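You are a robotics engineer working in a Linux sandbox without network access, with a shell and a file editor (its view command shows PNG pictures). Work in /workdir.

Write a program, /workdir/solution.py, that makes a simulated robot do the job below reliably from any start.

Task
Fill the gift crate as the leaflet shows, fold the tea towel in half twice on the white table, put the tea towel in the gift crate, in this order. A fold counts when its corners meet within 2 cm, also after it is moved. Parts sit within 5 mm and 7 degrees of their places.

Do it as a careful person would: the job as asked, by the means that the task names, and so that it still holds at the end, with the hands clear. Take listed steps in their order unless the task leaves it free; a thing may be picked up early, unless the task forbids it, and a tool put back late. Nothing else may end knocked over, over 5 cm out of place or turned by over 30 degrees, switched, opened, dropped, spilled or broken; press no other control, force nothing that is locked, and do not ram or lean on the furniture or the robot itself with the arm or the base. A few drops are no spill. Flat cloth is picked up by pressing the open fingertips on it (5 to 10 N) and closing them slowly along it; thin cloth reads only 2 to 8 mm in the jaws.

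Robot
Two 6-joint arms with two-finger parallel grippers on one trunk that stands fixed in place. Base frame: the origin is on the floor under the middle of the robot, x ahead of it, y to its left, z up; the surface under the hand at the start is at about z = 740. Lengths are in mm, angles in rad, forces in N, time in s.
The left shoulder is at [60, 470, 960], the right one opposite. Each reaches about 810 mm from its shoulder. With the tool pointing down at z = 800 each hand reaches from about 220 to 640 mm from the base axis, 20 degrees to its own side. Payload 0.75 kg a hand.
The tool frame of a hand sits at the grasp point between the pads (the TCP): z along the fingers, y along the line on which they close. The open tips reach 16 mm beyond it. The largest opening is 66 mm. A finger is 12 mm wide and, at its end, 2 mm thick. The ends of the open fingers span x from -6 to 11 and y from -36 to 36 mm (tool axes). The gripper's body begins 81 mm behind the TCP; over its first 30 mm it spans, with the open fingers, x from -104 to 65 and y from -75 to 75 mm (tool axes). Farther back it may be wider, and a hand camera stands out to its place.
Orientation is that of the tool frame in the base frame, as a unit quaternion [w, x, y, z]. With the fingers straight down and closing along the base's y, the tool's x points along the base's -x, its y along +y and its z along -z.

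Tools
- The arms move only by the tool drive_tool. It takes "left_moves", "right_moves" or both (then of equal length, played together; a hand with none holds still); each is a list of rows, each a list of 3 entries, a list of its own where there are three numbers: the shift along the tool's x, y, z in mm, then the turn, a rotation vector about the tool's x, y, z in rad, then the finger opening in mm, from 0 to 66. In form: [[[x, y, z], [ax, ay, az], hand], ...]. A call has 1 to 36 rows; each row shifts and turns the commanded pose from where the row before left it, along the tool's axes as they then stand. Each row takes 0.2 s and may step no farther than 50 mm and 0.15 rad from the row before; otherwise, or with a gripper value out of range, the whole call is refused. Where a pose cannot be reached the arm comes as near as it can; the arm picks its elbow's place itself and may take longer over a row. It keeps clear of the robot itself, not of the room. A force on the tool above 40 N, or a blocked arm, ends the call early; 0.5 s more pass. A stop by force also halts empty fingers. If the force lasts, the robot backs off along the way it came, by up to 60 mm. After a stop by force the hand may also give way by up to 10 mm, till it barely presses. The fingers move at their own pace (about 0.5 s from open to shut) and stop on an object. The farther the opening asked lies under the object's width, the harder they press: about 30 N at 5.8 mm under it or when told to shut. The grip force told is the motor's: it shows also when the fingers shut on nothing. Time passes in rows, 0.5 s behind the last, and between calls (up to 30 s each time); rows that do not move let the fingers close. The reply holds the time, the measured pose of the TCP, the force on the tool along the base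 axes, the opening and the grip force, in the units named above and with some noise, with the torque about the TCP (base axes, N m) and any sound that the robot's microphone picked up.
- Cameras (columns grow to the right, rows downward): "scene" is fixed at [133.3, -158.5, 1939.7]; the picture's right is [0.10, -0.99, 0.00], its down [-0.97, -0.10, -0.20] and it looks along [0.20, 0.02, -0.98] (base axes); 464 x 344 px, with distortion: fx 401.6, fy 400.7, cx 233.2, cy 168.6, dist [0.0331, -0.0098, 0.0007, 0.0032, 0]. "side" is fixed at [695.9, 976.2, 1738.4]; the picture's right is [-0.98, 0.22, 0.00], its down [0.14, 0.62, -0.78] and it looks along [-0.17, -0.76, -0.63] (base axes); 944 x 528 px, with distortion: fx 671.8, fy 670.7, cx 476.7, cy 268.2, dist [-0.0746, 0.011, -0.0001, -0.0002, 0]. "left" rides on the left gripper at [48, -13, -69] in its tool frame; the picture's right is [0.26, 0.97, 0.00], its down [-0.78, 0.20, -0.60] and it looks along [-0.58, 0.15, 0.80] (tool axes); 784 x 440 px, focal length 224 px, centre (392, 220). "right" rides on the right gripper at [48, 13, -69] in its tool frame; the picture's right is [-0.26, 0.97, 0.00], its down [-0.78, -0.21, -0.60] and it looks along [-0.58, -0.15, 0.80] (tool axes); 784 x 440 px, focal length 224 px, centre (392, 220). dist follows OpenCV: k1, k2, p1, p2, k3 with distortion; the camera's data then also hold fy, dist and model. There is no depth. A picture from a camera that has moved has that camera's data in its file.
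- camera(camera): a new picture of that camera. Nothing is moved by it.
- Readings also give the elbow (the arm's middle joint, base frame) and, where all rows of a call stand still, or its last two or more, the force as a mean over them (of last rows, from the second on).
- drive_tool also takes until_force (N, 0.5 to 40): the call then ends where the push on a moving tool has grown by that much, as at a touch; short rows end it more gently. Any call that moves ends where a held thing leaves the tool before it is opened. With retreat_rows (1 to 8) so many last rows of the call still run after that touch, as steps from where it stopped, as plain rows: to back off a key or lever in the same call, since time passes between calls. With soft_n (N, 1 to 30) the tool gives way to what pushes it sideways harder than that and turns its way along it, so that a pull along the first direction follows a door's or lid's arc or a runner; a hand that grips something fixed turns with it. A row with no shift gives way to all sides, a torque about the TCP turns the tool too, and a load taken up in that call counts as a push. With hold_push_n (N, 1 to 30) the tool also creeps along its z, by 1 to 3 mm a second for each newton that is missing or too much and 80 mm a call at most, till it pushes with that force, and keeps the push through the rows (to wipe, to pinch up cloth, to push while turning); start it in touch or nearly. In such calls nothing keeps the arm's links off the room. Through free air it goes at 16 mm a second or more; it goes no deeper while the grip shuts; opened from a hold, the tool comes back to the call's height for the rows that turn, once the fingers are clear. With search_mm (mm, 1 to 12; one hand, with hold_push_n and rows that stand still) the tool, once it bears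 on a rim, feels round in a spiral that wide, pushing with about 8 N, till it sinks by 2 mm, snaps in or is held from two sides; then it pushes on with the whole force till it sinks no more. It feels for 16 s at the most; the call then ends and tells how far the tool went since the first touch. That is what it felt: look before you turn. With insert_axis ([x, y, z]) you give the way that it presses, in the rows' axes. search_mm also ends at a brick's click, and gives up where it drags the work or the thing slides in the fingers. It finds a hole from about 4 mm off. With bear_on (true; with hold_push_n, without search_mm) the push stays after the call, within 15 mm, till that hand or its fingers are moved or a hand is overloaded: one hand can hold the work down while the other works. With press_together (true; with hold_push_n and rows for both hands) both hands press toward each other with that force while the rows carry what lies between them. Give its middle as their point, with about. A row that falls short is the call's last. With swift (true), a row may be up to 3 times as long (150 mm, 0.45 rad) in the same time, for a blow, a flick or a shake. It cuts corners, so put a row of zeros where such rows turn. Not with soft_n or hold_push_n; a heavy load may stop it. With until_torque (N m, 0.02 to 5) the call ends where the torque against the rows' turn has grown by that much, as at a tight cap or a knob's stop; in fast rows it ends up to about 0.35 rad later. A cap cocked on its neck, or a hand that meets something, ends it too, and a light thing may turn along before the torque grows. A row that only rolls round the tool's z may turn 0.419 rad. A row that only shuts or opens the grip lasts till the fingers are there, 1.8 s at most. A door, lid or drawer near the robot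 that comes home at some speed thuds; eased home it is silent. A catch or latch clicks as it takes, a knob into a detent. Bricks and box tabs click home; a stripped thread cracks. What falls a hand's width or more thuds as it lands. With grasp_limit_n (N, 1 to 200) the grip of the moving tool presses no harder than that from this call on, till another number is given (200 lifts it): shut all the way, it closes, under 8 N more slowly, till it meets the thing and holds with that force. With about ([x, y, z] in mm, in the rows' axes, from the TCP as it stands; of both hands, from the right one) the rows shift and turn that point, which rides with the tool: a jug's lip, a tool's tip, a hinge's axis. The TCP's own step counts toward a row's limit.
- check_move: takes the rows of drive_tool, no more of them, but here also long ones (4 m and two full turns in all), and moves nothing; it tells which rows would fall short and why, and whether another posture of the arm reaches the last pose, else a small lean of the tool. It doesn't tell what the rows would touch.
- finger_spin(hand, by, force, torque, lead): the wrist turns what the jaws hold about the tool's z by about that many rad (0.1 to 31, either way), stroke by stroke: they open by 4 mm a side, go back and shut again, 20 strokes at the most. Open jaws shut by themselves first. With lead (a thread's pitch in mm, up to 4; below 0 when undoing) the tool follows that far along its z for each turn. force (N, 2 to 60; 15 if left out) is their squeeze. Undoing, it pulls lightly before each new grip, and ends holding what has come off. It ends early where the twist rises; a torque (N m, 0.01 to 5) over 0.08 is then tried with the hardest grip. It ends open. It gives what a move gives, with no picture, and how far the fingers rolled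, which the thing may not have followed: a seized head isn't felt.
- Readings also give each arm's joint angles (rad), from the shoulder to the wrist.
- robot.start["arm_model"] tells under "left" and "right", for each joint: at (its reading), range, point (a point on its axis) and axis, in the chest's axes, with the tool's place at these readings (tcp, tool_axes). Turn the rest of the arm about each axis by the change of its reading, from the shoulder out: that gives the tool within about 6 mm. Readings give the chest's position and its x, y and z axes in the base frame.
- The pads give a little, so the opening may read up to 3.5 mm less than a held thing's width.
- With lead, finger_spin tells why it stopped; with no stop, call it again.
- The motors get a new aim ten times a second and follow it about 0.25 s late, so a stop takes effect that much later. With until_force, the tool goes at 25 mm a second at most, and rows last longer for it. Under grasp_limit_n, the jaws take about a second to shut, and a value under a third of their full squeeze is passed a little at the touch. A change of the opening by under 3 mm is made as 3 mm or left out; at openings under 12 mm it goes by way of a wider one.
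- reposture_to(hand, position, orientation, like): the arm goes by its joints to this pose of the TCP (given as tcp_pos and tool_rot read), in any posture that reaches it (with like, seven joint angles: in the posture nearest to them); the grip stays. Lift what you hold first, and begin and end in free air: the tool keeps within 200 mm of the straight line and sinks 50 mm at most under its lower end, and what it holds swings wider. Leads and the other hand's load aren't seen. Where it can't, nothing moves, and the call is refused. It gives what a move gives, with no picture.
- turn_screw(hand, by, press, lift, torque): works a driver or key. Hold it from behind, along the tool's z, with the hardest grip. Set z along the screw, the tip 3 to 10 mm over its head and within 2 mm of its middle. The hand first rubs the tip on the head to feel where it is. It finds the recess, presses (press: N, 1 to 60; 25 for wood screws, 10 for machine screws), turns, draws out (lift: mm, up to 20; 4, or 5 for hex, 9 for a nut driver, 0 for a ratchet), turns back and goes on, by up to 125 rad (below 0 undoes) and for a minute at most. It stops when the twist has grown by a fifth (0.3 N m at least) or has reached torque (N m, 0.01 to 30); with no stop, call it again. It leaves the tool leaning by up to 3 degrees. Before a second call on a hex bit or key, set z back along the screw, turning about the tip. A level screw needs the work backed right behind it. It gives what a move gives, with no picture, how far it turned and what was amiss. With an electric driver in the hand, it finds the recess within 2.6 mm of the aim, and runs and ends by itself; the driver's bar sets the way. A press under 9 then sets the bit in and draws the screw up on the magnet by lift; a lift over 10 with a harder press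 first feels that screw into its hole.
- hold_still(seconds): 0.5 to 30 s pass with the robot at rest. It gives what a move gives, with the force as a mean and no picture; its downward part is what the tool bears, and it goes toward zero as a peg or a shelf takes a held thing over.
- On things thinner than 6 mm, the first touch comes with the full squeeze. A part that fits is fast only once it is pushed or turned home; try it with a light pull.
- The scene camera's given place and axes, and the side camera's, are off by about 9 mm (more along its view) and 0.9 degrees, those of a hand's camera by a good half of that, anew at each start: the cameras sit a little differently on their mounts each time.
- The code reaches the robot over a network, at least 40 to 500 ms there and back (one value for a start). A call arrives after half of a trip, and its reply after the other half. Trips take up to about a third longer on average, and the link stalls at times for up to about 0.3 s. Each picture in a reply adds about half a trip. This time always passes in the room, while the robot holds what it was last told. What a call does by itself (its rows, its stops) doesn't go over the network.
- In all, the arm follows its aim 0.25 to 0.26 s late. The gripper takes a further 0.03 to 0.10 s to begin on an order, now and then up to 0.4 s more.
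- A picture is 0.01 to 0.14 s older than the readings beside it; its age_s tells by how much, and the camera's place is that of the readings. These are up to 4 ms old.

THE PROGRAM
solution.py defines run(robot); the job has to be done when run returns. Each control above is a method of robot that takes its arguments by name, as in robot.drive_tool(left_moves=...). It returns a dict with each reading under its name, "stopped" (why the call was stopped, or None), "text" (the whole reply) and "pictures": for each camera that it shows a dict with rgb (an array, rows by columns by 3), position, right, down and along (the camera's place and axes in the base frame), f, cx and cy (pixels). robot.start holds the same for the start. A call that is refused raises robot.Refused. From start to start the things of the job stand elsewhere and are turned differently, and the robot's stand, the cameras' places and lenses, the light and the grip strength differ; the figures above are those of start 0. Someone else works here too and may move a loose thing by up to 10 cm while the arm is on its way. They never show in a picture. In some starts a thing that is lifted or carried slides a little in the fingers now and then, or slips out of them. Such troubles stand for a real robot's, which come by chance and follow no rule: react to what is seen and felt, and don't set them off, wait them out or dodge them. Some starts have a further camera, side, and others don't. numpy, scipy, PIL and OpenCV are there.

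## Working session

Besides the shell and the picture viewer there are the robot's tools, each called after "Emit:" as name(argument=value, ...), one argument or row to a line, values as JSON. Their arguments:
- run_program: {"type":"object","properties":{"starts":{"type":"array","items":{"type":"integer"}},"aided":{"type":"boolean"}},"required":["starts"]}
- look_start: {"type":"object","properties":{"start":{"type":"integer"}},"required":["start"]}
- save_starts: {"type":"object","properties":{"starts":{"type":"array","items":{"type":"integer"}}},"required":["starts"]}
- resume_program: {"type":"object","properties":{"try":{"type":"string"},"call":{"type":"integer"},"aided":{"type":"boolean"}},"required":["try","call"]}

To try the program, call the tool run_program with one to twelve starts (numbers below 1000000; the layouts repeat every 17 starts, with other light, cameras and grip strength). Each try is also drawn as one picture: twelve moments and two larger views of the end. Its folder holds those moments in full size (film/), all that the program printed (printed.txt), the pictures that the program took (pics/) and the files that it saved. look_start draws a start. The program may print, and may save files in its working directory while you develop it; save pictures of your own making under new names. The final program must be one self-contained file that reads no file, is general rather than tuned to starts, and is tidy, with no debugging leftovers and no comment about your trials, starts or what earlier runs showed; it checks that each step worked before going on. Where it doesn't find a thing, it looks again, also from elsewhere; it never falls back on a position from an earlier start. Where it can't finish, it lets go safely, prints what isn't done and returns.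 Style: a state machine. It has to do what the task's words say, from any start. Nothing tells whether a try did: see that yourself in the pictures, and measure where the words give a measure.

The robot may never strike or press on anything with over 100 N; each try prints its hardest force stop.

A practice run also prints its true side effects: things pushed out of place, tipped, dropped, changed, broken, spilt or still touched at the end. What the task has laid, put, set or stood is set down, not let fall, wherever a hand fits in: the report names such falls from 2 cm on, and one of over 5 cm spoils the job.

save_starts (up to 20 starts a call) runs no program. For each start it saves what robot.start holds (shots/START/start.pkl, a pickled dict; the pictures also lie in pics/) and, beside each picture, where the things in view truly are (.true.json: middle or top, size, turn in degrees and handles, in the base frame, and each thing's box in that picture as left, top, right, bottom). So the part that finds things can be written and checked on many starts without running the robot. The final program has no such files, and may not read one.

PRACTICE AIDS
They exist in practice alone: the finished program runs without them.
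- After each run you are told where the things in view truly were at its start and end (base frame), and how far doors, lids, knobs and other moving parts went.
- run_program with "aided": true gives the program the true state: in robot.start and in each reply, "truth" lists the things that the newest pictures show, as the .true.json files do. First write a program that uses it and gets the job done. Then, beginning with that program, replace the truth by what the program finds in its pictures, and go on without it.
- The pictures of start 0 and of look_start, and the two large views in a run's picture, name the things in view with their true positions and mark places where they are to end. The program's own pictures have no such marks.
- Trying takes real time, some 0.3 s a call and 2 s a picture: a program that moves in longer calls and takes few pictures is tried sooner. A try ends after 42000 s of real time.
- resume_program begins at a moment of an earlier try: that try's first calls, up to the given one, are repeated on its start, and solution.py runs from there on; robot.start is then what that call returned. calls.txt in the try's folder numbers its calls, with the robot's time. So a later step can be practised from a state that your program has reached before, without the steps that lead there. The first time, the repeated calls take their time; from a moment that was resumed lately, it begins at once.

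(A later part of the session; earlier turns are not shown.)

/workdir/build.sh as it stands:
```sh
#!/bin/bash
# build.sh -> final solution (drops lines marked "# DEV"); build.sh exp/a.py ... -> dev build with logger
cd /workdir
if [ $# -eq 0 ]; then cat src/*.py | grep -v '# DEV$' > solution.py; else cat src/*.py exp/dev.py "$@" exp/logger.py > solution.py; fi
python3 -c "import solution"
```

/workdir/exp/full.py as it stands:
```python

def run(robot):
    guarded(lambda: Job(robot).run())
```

```bash
cd /workdir; cat src/d_rig.py src/f_plan.py
```

```text
# --------------------------------------------------------------------------
# Calibration while working: every sighting of a standing thing ties the cameras together
# --------------------------------------------------------------------------

SCENE_SPREAD = np.r_[6, 6, 10, vec(0.6, 0.6, 0.6) * DEG]
SIGHTING_NOISE = np.r_[0.6, 0.6, 0.6, vec(0.15, 0.15, 0.15) * DEG]


class Unknown:
    def __init__(self, size):
        self.error = np.zeros(size)


class Landmark(Unknown):
    """A thing that stands level and still."""

    def __init__(self, place, yaw):
        super().__init__(3)
        self.first, self.turn = level(place, yaw), pose()

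    def placed(self, error):
        return nudged(self.first, vec(error[0], error[1], 0, 0, 0, error[2]))

    @property
    def pose(self):
        return self.placed(self.error) @ self.turn


class Survey:
    """Least squares over the `error` of all that is registered."""

    def __init__(self):
        self.slots, self.spread, self.facts = {}, np.zeros(0), []

    def register(self, owner, spread):
        self.slots[owner] = np.arange(len(spread)) + len(self.spread)
        self.spread = np.r_[self.spread, spread]
        return owner

    def landmark(self, T, z=TABLE):
        return self.register(Landmark(at_height(T[:3, 3], z), heading(T[:3, 0])), (60, 60, 0.3))

    def add(self, owners, residual):
        """Add a fact: residual(*errors of the owners) should be zero, with unit variance."""
        self.facts.append({"owners": owners, "residual": residual, "at": None})
        for _ in range(3):
            self.solve()

    def linearise(self, fact, index, x):
        cuts = np.cumsum([len(owner.error) for owner in fact["owners"]])[:-1]
        values = [fact["residual"](*np.split(y * self.spread[index], cuts))
                  for y in np.vstack([x, x + 1e-3 * np.eye(len(x))])]
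        fact.update(at=x, value=values[0], slope=(np.array(values[1:]) - values[0]).T / 1e-3)

    def solve(self):
        x = np.concatenate([owner.error for owner in self.slots]) / self.spread
        normal, pull = np.eye(len(x)), -x
        for fact in self.facts:
            index = np.concatenate([self.slots[owner] for owner in fact["owners"]])
            fresh = fact["at"] is None
            if fresh or abs(x[index] - fact["at"]).max() > 0.4:
                self.linearise(fact, index, x[index])
            miss = fact["value"] + fact["slope"] @ (x[index] - fact["at"])
            weight = 0.1 if fresh else 1 / (1 + miss @ miss / 25)
            normal[np.ix_(index, index)] += weight * fact["slope"].T @ fact["slope"]
            pull[index] -= weight * fact["slope"].T @ miss
        x = (x + np.linalg.solve(normal, pull)) * self.spread
        for owner, index in self.slots.items():
            owner.error = x[index]


def whitener(info, vague, noise):
    """The matrix that scales a miss to unit variance; the rows of `noise` are further errors of a fit."""
    covariance = np.linalg.inv(info + np.diag(vague ** -2.0)) + noise.T @ noise
    return np.linalg.inv(np.linalg.cholesky(covariance))


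# --------------------------------------------------------------------------
# The robot: moving and looking in true coordinates
# --------------------------------------------------------------------------

class Trouble(Exception):
    """A step did not work."""


class Rig:
    def __init__(self, robot):
        self.robot = robot
        self.survey, self.tints = Survey(), collections.defaultdict(list)
        self.left, self.right = self.arms = [Arm(side, robot.start) for side in ("left", "right")]
        self.scene = self.survey.register(Unknown(6), SCENE_SPREAD)
        for arm in self.arms:
            self.survey.register(arm, ARM_SPREAD)
            self.anchor(arm)
            self.seat_camera(self.view(arm, robot.start["pictures"][arm.side]), 1.0)

    def anchor(self, arm):
        """The fingertips lie within some millimetres of where they are read."""
        q, tip = arm.joints, arm.reading[:3, 3]
        self.survey.add([arm], lambda error: (apply(arm.deviation(q, error), tip) - tip) / 5)

    def seat_camera(self, view, scale=0.3):
        """Learn from the fingers in a picture how the hand's camera sits."""
        arm = view.arm
        seat = arm.camera
        outline = np.concatenate([pieces(a, b, 5) for a, b in FINGER_EDGES])
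        one, other = fingers([outline], arm.width)
        edges = np.concatenate([one, other[:, ::-1]])
        fit = EdgeFit(View(view.picture, seat), lambda x: apply(seat @ inv(nudged(seat, x)), edges),
                      LIGHTER, ARM_SPREAD[11:] * scale, contrast=0.1)
        if fit.share > 0.5:
            found = nudged(seat, fit.x)
            scaled = whitener(3 * fit.info, 10 * ARM_SPREAD[11:], np.diag(0.03 * ARM_SPREAD[11:]))
            self.survey.add([arm], lambda error: scaled @ gap(found, nudged(arm.seat, error[11:])))

    def view(self, arm, picture, alone=False):
        view = View(picture, tints=self.tints[arm])
        told = view.T
        view.arm, view.picture = arm, picture
        if arm is None:
            view.owner, view.placed = self.scene, lambda error: nudged(told, error)
        else:
            q, reading = arm.joints, told @ inv(arm.seat)
            view.owner = arm
            view.placed = lambda error: arm.deviation(q, error) @ reading @ nudged(arm.seat, error[11:])
            arm.reading = reading
        view.T = view.placed(view.owner.error)
        for other in [arm] if alone else self.arms:
            view.hidden |= view.cover(other.parts()[:4 if other is arm else None], 1 if arm is None else 2)
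        return view

    def look(self, arm=None, alone=False):
        """A new picture from an arm's camera, or from the scene camera; `alone` if the other arm hides nothing."""
        name = "scene" if arm is None else arm.side
        return self.view(arm, self.robot.camera(camera=name)["pictures"][name], alone)

    def sighted(self, view, mark, fit):
        """Tell the survey that a rigid fit in this view shows the landmark."""
        blur = np.r_[(fit.pose[:3, 3] - view.eye) * 0.8 / fit.size, 0, 0, 0]
        scaled = whitener(fit.info, np.r_[50, 50, 50, 0.3, 0.3, 0.3], np.vstack([np.diag(SIGHTING_NOISE), blur]))
        quarters = round(heading((inv(mark.first) @ fit.pose)[:3, 0]) / (math.pi / 2))
        before, after = inv(fit.pivot) @ view.T, level((0, 0, 0), quarters * math.pi / 2) @ inv(fit.pose) @ fit.pivot
        placed = view.placed

        def residual(camera_error, mark_error):
            return scaled @ gap(np.eye(4), before @ inv(placed(camera_error)) @ mark.placed(mark_error) @ after)
        self.survey.add([view.owner, mark], residual)
        corrected = view.placed(view.owner.error)
        fit.pose, view.T = corrected @ inv(view.T) @ fit.pose, corrected

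    def run(self, *paths, **options):
        """Play paths together. Returns None, or why they were stopped; the paths then keep the rows that are left."""
        paths = [path for path in paths if path.rows]
        total = max((len(path.rows) for path in paths), default=0)
        for first in range(0, total, 36):
            moves, swift = {}, False
            for path in paths:
                arm, rows = path.arm, []
                for i in range(first, min(first + 36, total)):
                    before = arm.command
                    arm.command, arm.opening, arm.aim, arm.trim, arm.play = path.rows[min(i, len(path.rows) - 1)]
                    step = inv(before) @ arm.command
                    shift, turn = step[:3, 3], rotvec(step[:3, :3])
                    swift |= norm(shift) > 49.9 or norm(turn) > 0.149
                    rows.append([np.round(shift, 4).tolist(), np.round(turn, 6).tolist(), arm.opening])
                moves[arm.side + "_moves"] = rows
            reply = self.robot.drive_tool(**moves, **options, **({"swift": True} if swift else {}))
            for arm in self.arms:
                arm.read(reply)
            if reply["stopped"]:
                dbg('STOP', reply["stopped"])  # DEV
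                row = re.search(r"row (\d+)", reply["stopped"])
                for path in paths:
                    path.arm.rest()
                    path.rows = path.rows[first + (int(row[1]) - 1 if row else 36):] or path.rows[-1:]
                return reply["stopped"]
            if "out of reach" in reply["text"]:
                dbg('STOP', re.search(".*out of reach.*", reply["text"])[0])  # DEV
                for path in paths:
                    self.align(path.arm)
                if any(norm(gap(path.end, path.arm.pose)[:3]) > 20 for path in paths):
                    return "it is out of reach"
        return None

    def align(self, arm):
        """Send the arm to where it is by an absolute pose, so that its commanded pose is known."""
        x, y, z, w = Rotation.from_matrix(arm.reading[:3, :3]).as_quat()
        like = np.insert(arm.joints * arm.signs, 2, 0)
        reply = self.robot.reposture_to(hand=arm.side, position=arm.reading[:3, 3].tolist(),
                                        orientation=[w, x, y, z], like=like.tolist())
        arm.rest()
        arm.read(reply)

    def settle(self, *arms, within=1.5, tries=2):
        """Make up for sag and friction until the arms stand at their goals."""
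        for _ in range(tries):
            dbg('   off', *[g6(gap(arm.goal, arm.pose)) for arm in arms])  # DEV
            astray = [arm for arm in arms if norm(gap(arm.pose, arm.goal) * (1, 1, 0.5, 50, 50, 100)) > within]
            if not astray:
                return
            self.move(*(Path(arm).correct().wait(1) for arm in astray))

    def move(self, *paths, **options):
        stopped = self.run(*paths, **options)
        if stopped:
            raise Trouble(stopped)


# --------------------------------------------------------------------------
# The parts of the crate as the leaflet shows them, and the ways to hold them
# --------------------------------------------------------------------------

ROUND = [level((0, 0, 0), k * math.pi / 12) for k in range(24)]
QUARTERS, TWOFOLD = ROUND[::6], ROUND[::12]


class Grip:
    """A tool pose in a part's frame, with the fingertips `depth` beyond a point of the part."""

    def __init__(self, point, yaw, lean, width, cost=0.0, final=True, depth=6.0):
        R = downward(yaw * DEG, lean * DEG)
        self.tool = pose(point - R @ (TIP - depth * UP), R)
        self.width, self.cost, self.final = width, cost, final
        self.wide, self.ajar = min(OPEN, width + 30), width + 7

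    def fits(self, width):
        return max(self.width - 4.5, 1.2) < width < self.width + 3.5


class Part:
    """`home` is its place in the crate, reached from `entry` mm above; `turns` leave it looking the same."""

    def __init__(self, name, model, home, entry, turns, grips, wobble=0.012):
        self.name, self.model, self.entry, self.turns = name, model, entry, turns
        self.wobble = wobble  # how far it may lean in its place
        self.home = pose(at_height(home, Crate.FLOOR))
        self.grips = [grip for grip in grips if clearance(hand(grip.width + 4), grip.tool, [(model, pose())]) > 0.5]
        self.pose = None  # where it stands, if that is known
        self.last = None  # where it was before it went astray
        self.arm = self.grip = self.in_hand = None
        self.packed, self.retries = False, 0


def leaflet_parts():
    """The divider first, then the jars, then the spoon and the dipper."""
    leans = (-15, 0, 15, 25, 35, 45)
    divider = [Grip((x, 0, 31), 0, lean, 6, abs(lean - 10) / 30 - x / 6, depth=4) for lean in leans for x in (0, -30)]
    divider += [Grip((x, 0, 28), 0, lean, 6, abs(x) / 30, final=False) for x, lean in
                [*itertools.product((-55, -70, -85), (35, 45, 55)), (-100, 25), (70, -35), (85, -20), (100, 0)]]
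    jar = [Grip((0, 0, z), 0, lean, 44, abs(lean - 10) / 30 + z / 20) for lean in leans[1:] + (55,) for z in (42, 50)]
    shaft = [(z, lean) for z in (47, 53) for lean in (45, 55, 65, 90)]
    spoon = [Grip((0, 0, 86), 0, lean, 4, abs(lean - 30) / 20) for lean in leans]
    spoon += [Grip((0, 0, 88), 90, lean, 20, 5 + abs(lean - 25) / 30) for lean in leans]
    spoon += [Grip((0, 0, z), yaw, lean, 7, 1 + abs(yaw - 90) / 60) for z, lean in shaft for yaw in range(0, 180, 15)]
    dipper = [Grip((0, 0, 86), 0, lean, 19, abs(lean - 30) / 20) for lean in leans]
    dipper += [Grip((0, 0, z), 0, lean, 7, 1.0, final=False) for z, lean in shaft]
    return ([Part("divider", DIVIDER, (0, Crate.SLOT), 34, TWOFOLD, divider)]
            + [Part(colour + " jar", JARS[colour], bay, 42, ROUND, jar) for colour, bay in Crate.BAYS.items()]
            + [Part("spoon", SPOON, Crate.SOCKETS["spoon"], 28, TWOFOLD, spoon, 0.04),
               Part("dipper", DIPPER, Crate.SOCKETS["dipper"], 28, ROUND, dipper, 0.04)])


# --------------------------------------------------------------------------
# Choosing grips and ways that keep clear of everything
# --------------------------------------------------------------------------

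# The table, the robot's own stand, the wall and its shelf.
ROOM = Solid(box((100, -1100, 600), (900, 600, TABLE)), box((-200, -800, 600), (160, 800, 852)),
             box((815, -1100, 600), (950, 1100, 1500)), box((470, -1100, 1380), (950, 1100, 1500)))
STAND = Solid(box((-200, -800, 600), (165, 800, 865)))
MEETINGS = [vec(400, 0, 880), vec(360, -50, 880), vec(360, 50, 880)]


def backed(T, distance):
    return shifted(T, -distance * T[:3, 2])


def cheapest(options):
    """The option whose first entry, its cost, is least."""
    return min(options, key=lambda option: option[0], default=(math.inf, None))


def access(arm, part, T, grip, opening, obstacles):
    """The cost of the easiest way to reach a part at T with a grip, and the part's pose turned to suit it."""
    options = []
    for turned in (T @ turn for turn in part.turns):
        tool = turned @ grip.tool
        cost = arm.strain(tool)
        if cost < math.inf:
            cost += (arm.strain(shifted(tool, (part.entry + 20) * UP)) + arm.strain(backed(tool, 50))) / 3
            options.append((cost + grip.cost, turned))
    best = (math.inf, None)
    for cost, turned in sorted(options, key=lambda option: option[0]):
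        if cost >= best[0]:
            break
        tool = turned @ grip.tool
        room = min(clearance(hand(width), backed(tool, distance), obstacles, 12)
                   for width, distance in ((opening, 0), (opening, 25), (OPEN, 65)))
        if room > 1:
            best = cheapest([best, (cost + 4 * ramp(room, 12, 1) ** 2, turned)])
    return best


def accesses(arm, part, T, obstacles, placing):
    """(cost, grip, turned pose) for each grip with which the part can be picked at T, or placed there."""
    found = [(*access(arm, part, T, grip, grip.ajar if placing else grip.wide, obstacles), grip)
             for grip in part.grips if grip.final or not placing]
    return sorted(((cost, grip, turned) for cost, turned, grip in found if cost < math.inf), key=lambda o: o[0])


def meeting(part, giver, held, taker, grip):
    """The cost of passing the part from the grip `held` to `grip`, its pose for that, and the taker's turn."""
    best = (math.inf, None, None)
    places = [(giver.strain(T @ held.tool) + giver.strain(backed(T @ held.tool, 50)) / 3, T)
              for T in (pose(point) @ turn for point in MEETINGS for turn in ROUND)]
    places = [place for place in places if place[0] < 3]
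    for turn in part.turns[::2 if part.turns is ROUND else 1]:
        tool = turn @ grip.tool
        room = min(clearance(hand(grip.wide), backed(tool, coming), [(hand(held.wide), backed(held.tool, leaving))])
                   for coming, leaving in ((50, 0), (0, 0), (0, 25), (0, 50)))
        if room > 12:
            crowding = 3 * ramp(room, 30, 12) ** 2
            best = cheapest([best] + [(crowding + cost + taker.strain(T @ tool) + taker.strain(backed(T @ tool, 60)) / 3,
                                       T, turn) for cost, T in places if crowding + cost < best[0]])
    return best


def handover(part, giver, picks, taker, placings):
    """The cheapest (cost, pick, placing, meeting pose, turn) that joins a pick with a placing."""
    best = (math.inf, None)
    pairs = sorted(itertools.product(picks, placings), key=lambda pair: pair[0][0] + pair[1][0])
    for pick, placing in pairs:
        if pick[0] + placing[0] + 1.5 >= best[0]:
            break
        if norm(apply(pick[1].tool, TIP) - apply(placing[1].tool, TIP)) > 25:
            cost, T, turn = meeting(part, giver, pick[1], taker, placing[1])
            best = cheapest([best, (cost + pick[0] + placing[0], pick, placing, T, turn)])
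    return best


def route(arm, T, opening, load, obstacles):
    """A path to T, lifted as far as is needed to pass the obstacles. `load` is the part in the hand."""
    shape = hand(round(max(arm.width, opening)))

    def room(tool):
        carried = [(shape, tool)] + ([] if load is None else [(load.model, tool @ load.in_hand)])
        return np.array([min(clearance(*body, [obstacle], 22) for body in carried) for obstacle in obstacles])

    def raised(tool, z):
        inward = unit(at_height(arm.shoulder - tool[:3, 3], 0))
        lifted = [shifted(tool, (z - tool[2, 3]) * (UP + slope * inward)) for slope in (0, 0.4, 1)]
        return next((above for above in lifted if z > tool[2, 3] and arm.strain(above) < math.inf), tool)
    start = arm.goal
    enough, options = np.minimum(room(start), room(T)) - 2, []
    for lift in (0, 25, 50, 85, 130, 200):
        z = min(start[2, 3], T[2, 3]) + lift
        stops = [start, raised(start, z), raised(T, z), T]
        least = np.min([room(tool) for A, B in zip(stops, stops[1:]) for tool in arm.between(A, B, 30)], 0)
        lack = (np.maximum(enough - least, 0) * (1 + 9 * ramp(least, 12, 0))).sum()
        options.append((lack + lift / 12, stops))
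        if lack < 2:
            break
    dbg('  route', arm.side, [round(o[0]) for o in options]) if len(options) > 1 else 0  # DEV
    stops, path = cheapest(options)[1], Path(arm).open(opening)
    for A, B in zip(stops, stops[1:]):
        if A is not B:
            path.swing(B, 100 if load is None else 60)
    return path


def side_look(arm, tool, obstacles):
    """A pose from which the hand's camera sees what lies between the fingertips at `tool` from one side."""
    def cost(T):
        return arm.strain(T) + 20 * ramp(clearance(hand(OPEN), T, obstacles), 25, 5)
    poses = [backed(tool @ pose(TIP, rot(angle * EX)) @ pose(-TIP), 95) for angle in (-0.55, 0.55)]
    least, T = cheapest((cost(T), T) for T in poses)
    return T if least < 12 else None


def gaze(arm, point, distance, yaw=0.0, lean=0.25):
    """A pose from which the hand's camera sees a point past the fingers; yaw counts from the arm's own way."""
    options, way = [], heading(point - arm.shoulder)
    for more_lean, less_yaw in itertools.product((0, 0.15, -0.15, 0.3, 0.45, 0.6, 0.75), (1, 0.5, 0)):
        R = downward(way + yaw * less_yaw, lean + more_lean)
        T = pose(point - R @ (vec(48, 0, -69) + distance * unit((-0.2, 0, 1))), R)
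        options.append((arm.strain(T) + 3 * abs(more_lean) + 2 * (1 - less_yaw) + 9 * ramp(T[2, 3], 880, 840), T))
    cost, T = cheapest(options)
    return T if cost < 9 or distance > 700 else gaze(arm, point, distance + 60, yaw, lean)
```

```bash
cd /workdir; cat src/g_bench.py src/j_job.py; cat exp/res1.py exp/dev.py
```

```text
# --------------------------------------------------------------------------
# The bench: what stands where, and moving and looking among it
# --------------------------------------------------------------------------

WORK_AREA, CELL = ((190, -680), (810, 520)), 3.0
FLOOR = floor_plan(*WORK_AREA, CELL, TABLE)


def near(T, reach):
    return T[:2, 3] - reach, T[:2, 3] + reach


def at_floor(grid, points):
    """The values under points of a grid that is laid out like FLOOR."""
    return sample(grid, (np.asarray(points) - FLOOR[0, 0])[:, 1::-1] / CELL)


def standing(T, z=TABLE):
    return level(at_height(T[:3, 3], z), heading(T[:3, 0]))


def table_edges(view):
    """Where the white table ends toward the robot, and on the left."""
    light = np.nan_to_num(view.read(view.shades.min(-1), FLOOR), nan=-3)
    x, y = FLOOR[:, 0, 0], FLOOR[0, :, 1]
    along_x = np.percentile(light[:, abs(y) < 330], 70, axis=1)
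    along_y = np.percentile(light[abs(x - 460) < 150], 70, axis=0)
    rise, fall = (ndimage.gaussian_filter1d(np.exp(profile), 2, order=1) for profile in (along_x, along_y))
    return x[(rise * (x < 340)).argmax()], y[(fall * (y > 250)).argmin()]


class Bench(Rig):
    def __init__(self, robot):
        super().__init__(robot)
        self.parts = leaflet_parts()
        self.block = Part("block", BLOCK, (0, 0), 0, TWOFOLD,
                          [Grip((0, 0, 13), 0, lean, 44, abs(lean - 20) / 30) for lean in (0, 15, 30)])
        self.marks = {}  # model: landmark, for the things that stand still
        self.fixtures = {}  # model: pose, for the holder and the leaflet
        self.heap = None  # the room that the crumpled towel takes up
        self.edges = None  # the table's near x and its left y

    @property
    def crate(self):
        return self.marks[CRATE].pose

    def other(self, arm):
        return self.left if arm is self.right else self.right

    def nearest(self, point):
        return self.left if point[1] > 0 else self.right

    def ground(self, point):
        """The height of what a thing at this point rests on."""
        return TABLE + Crate.FLOOR * (abs(apply(inv(self.crate), point)[:2]).max() < Crate.INNER)

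    def forget(self, part):
        """The part, with its stand, no longer serves as a landmark."""
        self.marks = {model: mark for model, mark in self.marks.items() if part.model not in model.members}

    def load(self, arm):
        return next((part for part in self.parts + [self.block] if part.arm is arm), None)

    def things(self, without=None):
        """The rigid things on the table, each with its pose."""
        found = list(self.fixtures.items())
        found += [(part.model, part.pose) for part in self.parts + [self.block]
                  if part.pose is not None and part is not without and not part.packed]
        if CRATE in self.marks:
            found += [(CRATE, self.crate)] + [(part.model, self.crate @ part.home) for part in self.parts if part.packed]
        return found

    def obstacles(self, without=None):
        return [(ROOM, pose())] + self.things(without)

    def surroundings(self, arm):
        """All that an arm has to pass: the obstacles, the towel, and the other arm with its load."""
        other = self.other(arm)
        found, load = self.obstacles() + [(hand(round(other.width)), other.pose)], self.load(other)
        found += [(Solid(other.parts()[-2]), pose())]
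        found += [] if self.heap is None else [(self.heap, pose())]
        return found + ([] if load is None else [(load.model, other.pose @ load.in_hand)])

    def free_space(self, things):
        """For each point of FLOOR, how far it is from these things and from the table's edges."""
        free = ((FLOOR[..., 0] > self.edges[0]) & (FLOOR[..., 1] < self.edges[1])).astype(np.uint8)
        for solid, T in things:
            cells = (apply(T, solid.points) - FLOOR[0, 0])[:, 1::-1] / CELL
            cv2.fillConvexPoly(free, cv2.convexHull(cells.round().astype(np.int32)), 0)
        return ndimage.distance_transform_edt(free) * CELL

    def way(self, arm, T, opening=None):
        return route(arm, T, arm.opening if opening is None else opening, self.load(arm), self.surroundings(arm))

    def go(self, arm, T, opening=None):
        self.move(self.way(arm, T, opening))

    def aside(self, arm):
        """The way to a place where the arm covers nothing."""
        return self.way(arm, pose((280, 690 * arm.outward, 990), downward(0.3 * arm.outward)))

    def park(self):
        self.move(*map(self.aside, self.arms))

    def make_way(self, arm, T, reach):
        if norm(arm.pose[:3, 3] - T[:3, 3]) < reach:
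            self.move(self.aside(arm))

    def squeeze(self, arm, opening):
        self.move(Path(arm).open(opening).wait(1))

    def withdraw(self, arm, d, step=12.0):
        """Go straight by d, as far as that is in reach."""
        ends = [shifted(arm.goal, share * d) for share in (1, 0.6, 0.3)]
        self.move(Path(arm).line(next((T for T in ends if arm.strain(T) < math.inf), ends[-1]), step))

    def peek(self, arm, point, distance, yaw=0.0, lean=0.25):
        self.go(arm, gaze(arm, point, distance, yaw, lean), OPEN)
        return self.look(arm)

    def mark(self, model, view, fit):
        self.marks[model] = self.survey.landmark(fit.pose)
        self.sighted(view, self.marks[model], fit)

    def recognise(self, view, model, shift=4.0, turn=0.015):
        """Look for a standing thing where it was, and learn from it. Tells whether it shows there."""
        pivot = None if view.arm is None else pose(view.arm.pose[:3, 3])
        fit = model.fit(view, self.marks[model].pose, shift, turn, pivot)
        seen = fit.merit > 0.5 and fit.used.mean() > (0.15 if model is CRATE else 0.5)
        dbg('  rec', view.arm and view.arm.side, model.colour, len(model.parts), fit.count, fit.merit, g6(fit.x)) if fit.count else 0  # DEV
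        if seen:
            self.sighted(view, self.marks[model], fit)
        return seen

    def observe(self, view, first=None):
        """Learn from all the standing things in a view, beginning with one that may be far off."""
        if view.arm is not None and view.arm.width > 50:
            self.seat_camera(view)
        if first is None or self.recognise(view, first, 7.0, 0.035):
            for model in [model for model in self.marks if model is not first]:
                self.recognise(view, model)

    def search(self, find, arm=None, last=None):
        """Look for a thing where it was last, then from above, then from all around. Gives view and fit."""
        def views():
            if arm is not None:
                yield self.peek(arm, at_height(last[:3, 3], TABLE), 330), near(last, 150)
            self.park()
            yield self.look(), WORK_AREA
            for x, y in itertools.product((620, 380), (330, 110, -110, -330, -550)):
                seeker, other = self.arms if y > 0 else self.arms[::-1]
                if not self.load(seeker):
                    self.move(self.aside(other))
                    yield self.peek(seeker, vec(x, y, TABLE), 380), near(pose((x, y, 0)), 230)
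        for view, area in views():
            fit = find(view, *area)
            dbg('  search', view.arm and view.arm.side, fit and fit.merit, fit and fit.pose[:3, 3])  # DEV
            if fit is not None:
                return view, fit
        raise Trouble("it is nowhere to be seen")

    def acquire(self, arm, model, find, distance):
        """First sight of a landmark by a hand whose camera may still be off by some degrees."""
        place = self.marks[model].pose
        for yaw, lean in ((0, 0.1), (0.5, 0.3), (-0.5, 0.3)):
            view = self.peek(arm, place[:3, 3], distance, yaw, lean)
            rough = find(view, *near(place, 90))
            guesses = [place]
            if rough is not None:
                turn = wrap(heading(rough.pose[:3, 0]) - heading(place[:3, 0]), math.pi / 2)
                guesses.append(level(rough.pose[:3, 3], heading(place[:3, 0]) + turn))
            fit = max((model.fit(view, guess, shift, 0.05, pose(pivot[:3, 3])) for guess in guesses
                       for shift, pivot in ((18, arm.pose), (10, guess))), key=lambda fit: fit.merit)
            dbg('  acquire', arm.side, rough and rough.merit, fit.count, fit.merit, g6(fit.x))  # DEV
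            if fit.merit > 0.45 and fit.used.mean() > 0.4:
                return view, fit
        raise Trouble("the hand's camera does not show it")

    def locate_crate(self):
        """Find the crate and which way it faces, and calibrate the right arm on it."""
        def weigh(view, fit):
            pivot = None if view.arm is None else pose(view.arm.pose[:3, 3])
            first = fit.pose @ QUARTERS[-round(heading((inv(mark.first) @ fit.pose)[:3, 0]) / (math.pi / 2))]
            fits = [CRATE.fit(view, first @ turn, 2, 0.008, pivot) for turn in QUARTERS]
            best = max(fits, key=lambda fit: fit.merit)
            dbg('  crate', fit.count, [round(f.merit, 2) for f in fits], g6(fit.x))  # DEV
            if best.merit > 0.5:
                self.sighted(view, mark, best)
            merits[:] += [fit.merit for fit in fits]
            mark.turn = QUARTERS[merits.argmax()]
        self.marks.pop(CRATE, None)
        view, fit = self.search(find_crate)
        mark, merits = self.survey.landmark(fit.pose), np.zeros(4)
        self.marks[CRATE] = mark
        weigh(view, fit)
        weigh(*self.acquire(self.right, CRATE, find_crate, 330))
        for distance, yaw, lean in ((280, 0.7, 0.5), (250, 1.6, 0.1), (250, -0.6, -0.1), (220, -1.5, 0.5)):
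            view = self.peek(self.right, self.crate[:3, 3], distance, yaw, lean)
            self.seat_camera(view)
            weigh(view, CRATE.fit(view, self.crate, 7, 0.035, pose(self.right.pose[:3, 3])))

    def follow_crate(self):
        """See from above whether the crate has been moved."""
        self.park()
        view, before = self.masked(self.look()), self.crate
        fit = find_crate(view, *near(before, 130))
        if fit is not None:
            turned = min((fit.pose @ turn for turn in QUARTERS), key=lambda T: norm(gap(before, T)[3:]))
            dbg('  follow', g6(gap(before, turned)))  # DEV
            if norm(gap(before, turned) * (1, 1, 0, 0, 0, 150)) > 8:
                self.mark(CRATE, view, CRATE.fit(view, standing(turned), (4, 4, 1), 0.012))

    def masked(self, view, without=None):
        """The view with all the parts hidden that are packed or held."""
        view, placed = copy.copy(view), []
        for part in self.parts:
            if part is not without and (part.packed or part.arm is not None):
                T = self.crate @ part.home if part.packed else part.arm.pose @ part.in_hand
                placed += [apply(T, piece) for piece in part.model.parts]
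        view.hidden = view.hidden | view.cover(placed, 3)
        return view

    def towel_pixels(self, view):
        """The largest patches of red checks in a view, as a mask."""
        jars = view.cover([apply(T, model.points) for model, T in self.things() if model in JARS.values()], 3)
        red = (view.shades @ vec(1, -1.8, 0.8) > 0.11) & (view.shades[..., 0] > -1.9) & (view.hidden | jars == 0)
        labels, count = ndimage.label(red, np.ones((3, 3)))
        sizes = np.r_[0, np.bincount(labels.ravel())[1:]]
        return (ndimage.binary_fill_holes((sizes > max(150, sizes.max() / 6))[labels]) > view.hidden).astype(np.uint8)

    def towel_points(self, view, area=WORK_AREA, cell=CELL, z=TABLE + 2):
        """The points of a level grid that the towel covers."""
        plan = floor_plan(*area, cell, z)
        return plan[sample(255 * self.towel_pixels(view), view.project(plan)) > 127]

    def look_at_crate(self, arm):
        """A view of the crate, in which it lies exactly where it is thought to stand. Follows it if it has slid."""
        view = self.look(arm)
        bare = self.masked(view)
        fit = CRATE.fit(bare, self.crate, (4, 4, 2), 0.012, pose(arm.pose[:3, 3]))
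        dbg('  crate', arm.side, fit.count, fit.merit, g6(fit.x))  # DEV
        if fit.count >= 15 and fit.score > 0.38:
            if arm is self.right and (norm(fit.x[:2]) > 2.5 or abs(fit.x[5]) > 0.012):
                self.mark(CRATE, bare, fit)
            else:
                self.sighted(bare, self.marks[CRATE], fit)
            view.T = bare.T if arm is self.right else self.crate @ inv(fit.pose) @ bare.T
        elif fit.count >= 15 and arm is self.right:
            raise Trouble("the crate is not where it was")
        return view

    def check_load(self, part, *views):
        """Make sure that the hand still holds the part, and measure how."""
        arm = part.arm
        if not part.grip.fits(arm.width):
            raise Trouble("it is not in the fingers")
        belief = Belief(arm.pose @ part.in_hand, (2, 0.6, 2), (0.015, 0.05, 0.015), arm.pose @ pose(TIP - 6 * UP))
        for view in views or [self.look(arm)]:
            fit = part.model.refit(self.masked(view, part), belief, self.crate if views else None)
            dbg('  load', view.arm.side, part.name, arm.width, fit.count, fit.merit, g6(fit.x), 'err', err(part, fit.pose), rel_err(self, part, fit.pose))  # DEV
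            if fit.merit > 0.35:
                belief = fit
        part.in_hand = inv(arm.pose) @ belief.pose


# --------------------------------------------------------------------------
# The state machine
# --------------------------------------------------------------------------

class Job:
    def __init__(self, robot):
        self.bench = Bench(robot)
        self.packer, self.folder = Packer(self.bench), Folder(self.bench)
        self.state = State.SURVEY
        self.mishaps = collections.Counter()
        self.block_place = None  # where the slotted block belongs while it stands aside
        self.stowed = False

    def steps(self):
        """For each state, its step and the state that follows a mishap in it."""
        packer, folder = self.packer, self.folder
        return {
            State.SURVEY: (packer.survey, State.SURVEY),
            State.NEXT_PART: (packer.next_part, State.RESCUE_PART),
            State.FIND_PART: (packer.find_part, State.RESCUE_PART),
            State.PICK: (packer.pick, State.RESCUE_PART),
            State.CARRY: (packer.carry, State.RESCUE_PART),
            State.HAND_OVER: (packer.hand_over, State.RESCUE_PART),
            State.SET_ASIDE: (packer.set_aside, State.RESCUE_PART),
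            State.PLACE: (packer.place, State.RESCUE_PART),
            State.CHECK_PART: (packer.check_part, State.RESCUE_PART),
            State.RESCUE_PART: (packer.rescue_part, State.RESCUE_PART),
            State.MAKE_ROOM: (folder.make_room, State.GIVE_UP),
            State.MOVE_BLOCK: (self.move_block, State.RESCUE_BLOCK),
            State.LIFT_TOWEL: (folder.lift_towel, State.RESCUE_TOWEL),
            State.TAKE_DIAGONAL: (folder.take_diagonal, State.RESCUE_TOWEL),
            State.TAKE_EDGE: (folder.take_edge, State.RESCUE_TOWEL),
            State.SPREAD: (folder.spread, State.RESCUE_TOWEL),
            State.TAKE_END: (folder.take_end, State.RESCUE_TOWEL),
            State.FIRST_FOLD: (folder.first_fold, State.RESCUE_TOWEL),
            State.TURN_TOWEL: (folder.turn_towel, State.RESCUE_TOWEL),
            State.SECOND_FOLD: (folder.second_fold, State.RESCUE_TOWEL),
            State.STOW: (folder.stow, State.RESCUE_TOWEL),
            State.RESCUE_TOWEL: (folder.rescue_towel, State.RESCUE_TOWEL),
            State.INSPECT: (self.inspect, State.RESCUE_TOWEL),
            State.RETURN_BLOCK: (self.return_block, State.RESCUE_BLOCK),
            State.RESCUE_BLOCK: (self.rescue_block, State.RESCUE_BLOCK),
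        }

    def shift_block(self, places):
        """Carry the block to the first of these places that the left hand can reach."""
        bench, block = self.bench, self.bench.block
        ways = self.packer.ways(bench.left, block, block.pose)
        for place in places:
            for _, grip, T in ways:
                aside = access(bench.left, block, place, grip, grip.wide, bench.obstacles(block))[1]
                if aside is not None:
                    dbg('block to', aside[:3, 3])  # DEV
                    self.packer.take(block, bench.left, grip, T)
                    self.packer.put_down(block, aside)
                    return

    def move_block(self):
        block = self.bench.block
        self.block_place = block.pose if self.block_place is None else self.block_place
        reserved = Solid(box((-40, -180, 0), (280, 190, 10)) + self.folder.site)
        self.shift_block(self.packer.free_places(block, pose(R=block.pose[:3, :3]), block.pose[:3, 3], reserved))
        return State.LIFT_TOWEL

    def return_block(self):
        if self.block_place is not None:
            self.shift_block([self.block_place])
        self.bench.park()
        return State.DONE

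    def rescue_block(self):
        bench, block = self.bench, self.bench.block
        if block.arm is not None and block.grip.fits(block.arm.width):
            self.packer.put_down(block, standing(block.arm.pose @ block.in_hand))
        self.packer.get_clear(block)
        block.pose = standing(bench.search(find_block, bench.left, block.last)[1].pose)
        return State.RETURN_BLOCK if self.stowed else State.MOVE_BLOCK

    def inspect(self):
        """See that the towel lies within the crate."""
        bench = self.bench
        bench.park()
        points = apply(inv(bench.crate), bench.towel_points(bench.look(), z=TABLE + 20))
        dbg('inspect', len(points), points.min(0), points.max(0), [seat_err(p) for p in bench.parts])  # DEV
        self.stowed = True
        return State.RETURN_BLOCK

    def give_up(self, reason):
        """Set down what the hands hold, and tell what is left to do."""
        bench, packer = self.bench, self.packer
        for part in filter(None, map(bench.load, bench.arms)):
            with contextlib.suppress(Trouble):
                packer.put_away(part)
        with contextlib.suppress(Trouble):
            if self.folder.yaws:
                self.folder.rescue_towel()
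            bench.park()
        undone = [f"the {part.name} is not in its place" for part in bench.parts if not part.packed]
        undone += ["the slotted block is not back in its place" if self.stowed else "the towel is not folded and in the crate"]
        print(f"Stopped, because {reason}. Not done: {'; '.join(undone)}.")

    def run(self):
        while self.state is not State.DONE:
            step, fallback = self.steps()[self.state]
            checkpoint(self)  # DEV
            try:
                self.state = step()
            except (Trouble, self.bench.robot.Refused) as trouble:
                dbg('TROUBLE', self.state.name, trouble); [self.bench.look(a) for a in (*self.bench.arms, None)]  # DEV
                self.mishaps[fallback, self.packer.part] += 1
                self.mishaps[fallback, self.packer.part] += 2 * (fallback is State.RESCUE_TOWEL)  # DEV
                if fallback is State.GIVE_UP or self.mishaps[fallback, self.packer.part] > 5:
                    self.give_up(f"in step {self.state.name} {trouble}")
                    return
                self.state = fallback
        print("The crate is filled, and the folded towel lies in it.")


def run(robot):
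    Job(robot).run()

def more(f, drag, middle, ahead, half):
    b = f.bench; b.look(); dbg('LOW', *apply(inv(b.crate), own()).round(), gaps())
    drag([middle + 120 * UP], [middle - 60 * ahead + 290 * UP], [middle - (half + 45) * ahead + 290 * UP], rest=3, step=20)
    b.peek(f.left, tips(f.right) - 90 * UP, 380, lean=0.9)
    drag(*([middle + a * ahead + z * UP] for a, z in ((-half - 45, 190), (-half + 40, 130), (half - 25, 68), (half - 48, 28))))
    b.look(f.right)
def run(robot):
    Folder.rescue_towel = lambda self: State.DONE
    job = restore(robot, '022_start102', 339); job.bench.look(); guarded(job.run)

NAMES = {'red jar': 'rhubarb sauce jar', 'purple jar': 'chia jam jar', 'yellow jar': 'maple syrup jar', 'green jar': 'chutney jar', 'divider': 'crate divider', 'spoon': 'jam spoon', 'dipper': 'syrup dipper'}
def g6(g): return np.r_[g[:3], g[3:] / DEG].round(1)
def gs(g): return '%s/%d/w%d' % (apply(g.tool, TIP).round(), round(math.acos(-g.tool[2, 2]) / DEG), g.width)
def err(part, T):
    t = LOG.truth.get(NAMES.get(part.name))
    if not t: return '--'
    return np.r_[apply(T, part.model.high * UP / 2) - t['centre'], wrap(heading(T[:3, 0]) / DEG - t['yaw'], 180) * (part.turns is TWOFOLD), math.acos(min(1, T[2, 2])) / DEG, t['tilt']].round(1)
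def seat_err(part):
    t, c = LOG.truth.get(NAMES.get(part.name)), LOG.truth.get('gift crate')
    if not t: return '--'
    C = level(at_height(c['centre'], 740), c['yaw'] * DEG)
    return np.r_[apply(inv(C @ part.home), t['centre']) - part.model.high * UP / 2, wrap(t['yaw'] - c['yaw'], 180), t['tilt']].round(1)
def rel_err(b, part, T):
    t, c = LOG.truth.get(NAMES.get(part.name)), LOG.truth.get('gift crate')
    if not t: return '--'
    return (apply(inv(b.crate) @ T, part.model.high * UP / 2) - apply(inv(level(at_height(c['centre'], 740), c['yaw'] * DEG)), t['centre'])).round(1)
def own(): return np.array(LOG.truth['tea towel']['own_corners'])
def gaps(): C = own(); return [int(norm(C[i] - C[j])) for i, j in ((0, 3), (1, 2), (0, 1), (2, 3), (0, 2), (1, 3))]
def checkpoint(job):
    "save what is needed to resume"
    b = job.bench
    dbg('==', job.state.name)
    d = dict(state=job.state.name, err=[o.error for o in (b.scene, b.left, b.right)], seat=[a.seat for a in b.arms],
             arm=[(a.command, a.opening, a.aim, a.trim, a.play) for a in b.arms], crate=b.crate if CRATE in b.marks else None,
             fix=list(b.fixtures.values()), heap=b.heap and b.heap.parts[0], edges=b.edges,
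             parts=[dict(p.__dict__, model=None, grips=None, turns=None, arm=p.arm and p.arm.side, grip=p.grip and p.grips.index(p.grip)) for p in b.parts + [b.block]],
             part=job.packer.part and job.packer.part.name,
             folder={k: [tuple(c) for c in v] if k == 'corners' and v else v for k, v in job.folder.__dict__.items() if k not in ('bench', 'left', 'right', 'yaws', 'pinches')}, pinches={a.side: tuple(y) for a, y in job.folder.pinches.items()}, yaws={a.side: y for a, y in job.folder.yaws.items()})
    _cps[LOG.n] = d; _pk.dump(_cps, open('cp.pkl', 'wb'))
_cps = {}
def restore(robot, run, n):
    d = _pk.load(open('/workdir/runs/%s/cp.pkl' % run, 'rb'))[n]
    now = robot.start
    first = _pk.load(open('/workdir/shots/0/start.pkl', 'rb'))
    robot.start = first; job = Job(robot); b = job.bench; robot.start = dict(now, pictures=now.get('pictures') or {})
    b.survey = Survey()
    for o, e, s in zip((b.scene, b.left, b.right), d['err'], (SCENE_SPREAD, ARM_SPREAD, ARM_SPREAD)):
        o.error = e; b.survey.register(o, s); b.survey.add([o], lambda x, e=e, s=s: (x - e) / s * 30)
    for a, s, c in zip(b.arms, d['seat'], d['arm']):
        a.read(now if 'left_tcp_pos' in now else robot.hold_still(seconds=0.5)); a.seat = s; a.command, a.opening, a.aim, a.trim, a.play = c
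    b.marks[CRATE] = m = b.survey.landmark(d['crate']); b.survey.add([m], lambda e: e / vec(.5, .5, .003))
    b.fixtures = dict(zip((HOLDER, LEAFLET), d['fix'])); b.heap = None if d['heap'] is None else Solid(d['heap']); b.edges = d['edges']
    for p, q in zip(b.parts + [b.block], d['parts']):
        p.__dict__.update({k: v for k, v in q.items() if k in ('pose', 'last', 'in_hand', 'packed', 'home')})
        p.arm = q['arm'] and getattr(b, q['arm']); p.grip = None if q['grip'] is None else p.grips[min(q['grip'], len(p.grips) - 1)]
        if p.name == d['part']: job.packer.part = p
    job.folder.__dict__.update(d['folder']); job.folder.yaws = {getattr(b, k): v for k, v in d['yaws'].items()}
    job.folder.corners = [Corner(*c) for c in d['folder'].get('corners') or []]
    job.folder.pinches = {getattr(b, k): Pinch(*v) for k, v in d.get('pinches', {}).items()}
    for (k, (T, w)), p in zip(sorted(d.get('grips', {}).items()), FLAT_PINCHES):
        job.folder.pinches[getattr(b, k)] = p._replace(point=vec(1, 1, 0) * (6 + w / 2) - p.away * w / 2, opening=w)
    job.state = State[d['state']]
    return job
def guarded(f):
    try: f()
    except Exception as e:
        import traceback; dbg(traceback.format_exc()); print(repr(e)[:200])
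def auto_restore(robot):
    import glob
    now = robot.start
    for fn in sorted(glob.glob('/workdir/runs/0[2-9]*/cp.pkl')):
        try: cps = _pk.load(open(fn, 'rb'))
        except Exception: continue
        f = open(fn.replace('cp.pkl', 'log.pkl'), 'rb'); last = hit = None
        while True:
            try: n, name, kw, r, t = _pk.load(f)
            except Exception: break
            last = r if 'left_tcp_pos' in r else last
            if n in cps and abs(last['time_s'] - now.get('time_s', last['time_s'])) < 4:
                if 'left_tcp_pos' not in now: now = robot.start = robot.hold_still(seconds=0.5)
                if all(norm(np.subtract(last[k], now[k])) < 1.2 for k in ('left_tcp_pos', 'right_tcp_pos')):
                    hit = n
        if hit is not None: dbg('restored', fn, hit); job = restore(robot, fn.split('/')[-2], hit); job.bench.look(); return job
FILM = 0
def film(f, paths):
    "play a pinch in pieces, with pictures"
    if FILM and len(paths[0].rows) > 9:
        for k in (-5, -2):
            heads = []
            for p in paths: h = copy.copy(p); h.rows, p.rows = p.rows[:k], p.rows[k:]; heads.append(h)
            f.play(*heads); [f.bench.look(p.arm) for p in paths]; dbg('   film', *[(p.arm.width, tips(p.arm).round(1), round(p.arm.force[2])) for p in paths], *own())
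def side_view():
    with contextlib.suppress(Exception): LOG.camera(camera='side')
def more(*a): pass
```

```bash
cd /workdir; cat tmp/fake.py; ./build.sh exp/full.py; time python3 tmp/fake.py -t -v 0 2>&1 | tail -40
```

```text
"dry run of the whole job against a kinematic stand-in (no pictures): tests planning and code paths"
exec(open('exp/v2.py').read()); exec(open('exp/dev.py').read())
import time,traceback,sys
LAY=pickle.load(open('tmp/lay.pkl','rb'));LF=pickle.load(open('tmp/leaf.pkl','rb'))
LF[1]=dict(centre=(779,146,873),yaw=-90);LF[10]=dict(centre=(737,65,873),yaw=-87)
V='-v' in sys.argv
def dbg(*a):
    if a[0]=='TROUBLE': print('   ',[(x.name,x.lineno) for x in traceback.extract_tb(a[2].__traceback__)][1:4])
    if V or a[0] in ('TROUBLE','trail','site','set aside','block to','unreachable','HIT','  scoop'): print('  ',*a)
def checkpoint(j): dbg('==',j.state.name)
gaps=seat_err=lambda *a:0
class F: pass
class RB:
    Refused=type("R",(Exception,),{})
    truth={}
    def camera(s,camera): pass
def go(s):
    global LOG,own
    LOG=r=RB();r.start,th=load(0);job=Job(r);b=job.bench;l=LAY[s];th=load(s)[1];r.truth={'tea towel':0};r.rows=0
    def run(*paths,**o):
        n=max((len(p.rows) for p in paths),default=0);r.rows+=n+4;worst=99
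        for i in range(n):
            for p in paths:
                if not p.rows: continue
                a=p.arm;old=a.command;a.command,a.opening,a.aim,a.trim,a.play=p.rows[min(i,len(p.rows)-1)];a.joints=a.aim;a.reading=a.links(a.aim)[2]
                g=gap(old,a.command);assert norm(g[:3])<150 and norm(g[3:])<.45,g
                a.width=max(a.opening,r.w.get(a,2))
                c=clearance(hand(round(a.width)),a.pose,b.things(job.packer.part or b.block)+[(hand(round(b.other(a).width)),b.other(a).pose),(ROOM,pose(-12*UP))],5)
                worst=min(worst,c)
                if c<0 and V: print('     hit',a.side,i,n,round(c),a.pose[:3,3].round(),[k for k,o in enumerate(b.things(job.packer.part or b.block)+[(hand(round(b.other(a).width)),b.other(a).pose)]) if clearance(hand(round(a.width)),a.pose,[o],5)<0])
        if worst<-3.5: dbg('HIT',job.state.name,round(worst),job.packer.part and job.packer.part.name)
    r.w={};b.run=run
    def look(arm=None,alone=False):
        v=F();v.arm=arm;v.hidden=0;v.cover=lambda *a:0;return v
    b.look=look;b.check_load=b.look_at_crate=lambda *a:None
    ci=job.packer.close_in
    def close_in(arm,part,grip,*a): r.w[arm]=grip.width;return ci(arm,part,grip,*a)
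    job.packer.close_in=close_in;job.packer.sight=lambda arm,part,belief:belief
    def cp(*a): r.w={};return True
    job.packer.seated=cp
    b.marks[CRATE]=b.survey.landmark(l['C']);b.block.pose=l['B'];t=LF[s];b.fixtures={HOLDER:l['H'],LEAFLET:level(at_height(t['centre'],740),(t['yaw']+90)*DEG)@pose((-96,0,0))}
    t=th['white table_top']['top'];b.edges=(t[0]-310,t[1]+445);c=np.array(th['tea towel']['corners']);c[:,2]=740;b.heap=Solid(np.vstack([c,(c+c.mean(0))/2+55*UP]))
    for p in b.parts: p.pose=l['B']@IN_BLOCK if p.name=='divider' else l['H']@IN_HOLDER[p.name] if p.name in IN_HOLDER else l[p.name]
    f=job.folder
    def patch(v):
        n=job.state.name;S=f.site
        if n=='LIFT_TOWEL': return np.vstack([c,c*.9+.1*c.mean(0)])
        if n=='TAKE_EDGE': return np.array([S+(5,35,0),S+(5,140,0)])
        if n=='SPREAD' or n=='SECOND_FOLD' and f.yaws: return np.array([S+(5,0,0),S+(5,100,0)])
        if n=='STOW': return np.array([k.tip+75*EX for k in f.corners])
        return np.array([k.tip+d*EX for k in f.corners for d in (0,210 if n=='FIRST_FOLD' else 150)])
    f.patch=patch;b.towel_points=lambda *a,**k:np.zeros((1,3))
    def own(): return np.zeros((1,3))
    f.corner_in=lambda v,e,r=0:(e,True)
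    f.lowest_in=lambda a,g:((a.pose@a.seat)[:3,3],tips(b.other(a))+(30,-20,-(380+10*(s%8))))
    job.state=State.NEXT_PART
    if '-t' in sys.argv:
        for p in b.parts: p.packed=True
    b.park();t0=time.time()
    try: job.run()
    except Exception: print(traceback.format_exc(limit=-3))
    print(s,job.state.name,'sim',r.rows//5,'cpu',round(time.time()-t0),flush=True)
for s in [int(a) for a in sys.argv[1:] if a[0]!='-'] or range(17): go(s)
      off [ 0.  0. -0.  0. -0. -0.] [ 0.  0. -0. -0. -0. -0.]
     pressed (44, 0.1, array([-3.,  1., -4.]), 0) (2, 0.1, array([-4., -4., -8.]), 1) [0. 0. 0.]
     lifted [44, 2] [0. 0. 0.]
     drew [44, 2] [ 340.  229. 1160.] [ 340.  -29. 1160.] | [0. 0. 0.]
   == SPREAD
     drew [44, 2] [ 260.  229. 1160.] [ 260.  -29. 1160.] | [0. 0. 0.]
     drew [44, 2] [ 180.  229. 1155.] [ 180.  -29. 1155.] | [0. 0. 0.]
     drew [44, 2] [ 180.  229. 1070.] [ 180.  -29. 1070.] | [0. 0. 0.]
     drew [44, 2] [560. 229. 889.] [560. -29. 889.] | [0. 0. 0.]
     laid 300.0 149.4436802675439 -5.0
   == FIRST_FOLD
     drew [44, 2] [355. 229. 795.] [355. -29. 795.] | [0. 0. 0.]
     aim ('left', array([328., 229., 742.]), -90, 7) ('right', array([328., -29., 743.]), 90, 14)
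     aim ('left', array([310., 229., 742.]), -90, 7) ('right', array([310., -29., 743.]), 90, 14)
      off [ 0.  0.  0.  0. -0.  0.] [ 0. -0.  0.  0. -0. -0.]
     opened [-0.  0. -0.  0.  0. -0.] [ 0. -0.  0. -0.  0. -0.] [0. 0. 0.] 0
   FOLDED [0. 0. 0.] 0
     sides [210.0, 300.0]
   == TURN_TOWEL
     aim ('left', array([445.,  10., 744.]), -90, 28)
      off [ 0.  0.  0. -0.  0. -0.]
     hit left 8 18 -3 [462.  17. 746.] []
     hit left 9 18 -7 [460.  19. 742.] []
     hit left 10 18 -7 [459.  19. 742.] []
     hit left 11 18 -7 [457.  19. 742.] []
     hit left 12 18 -7 [455.  19. 742.] []
     hit left 13 18 -8 [453.  19. 742.] []
     hit left 14 18 -8 [451.  19. 742.] []
     hit left 15 18 -8 [449.  19. 741.] []
     hit left 16 18 -9 [448.  19. 741.] []
     hit left 17 18 -8 [442.  19. 742.] []
   HIT TURN_TOWEL -9 None
     pressed (44, 0.1, array([ -5.,   8., -21.]), 0) [0. 0. 0.]
     hit left 0 8 0 [443.  16. 749.] []
     lifted [44] [0. 0. 0.]
    [('turn_towel', 561), ('scoop', 245), ('choose', 131)]
   TROUBLE TURN_TOWEL the hands cannot get there
     drew [44] [300.  71. 785.] | [0. 0. 0.]
Stopped, because in step TURN_TOWEL the hands cannot get there. Not done: the towel is not folded and in the crate.
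0 TURN_TOWEL sim 348 cpu 23
real	0m24.081s
user	0m24.359s
sys	0m0.109s
```

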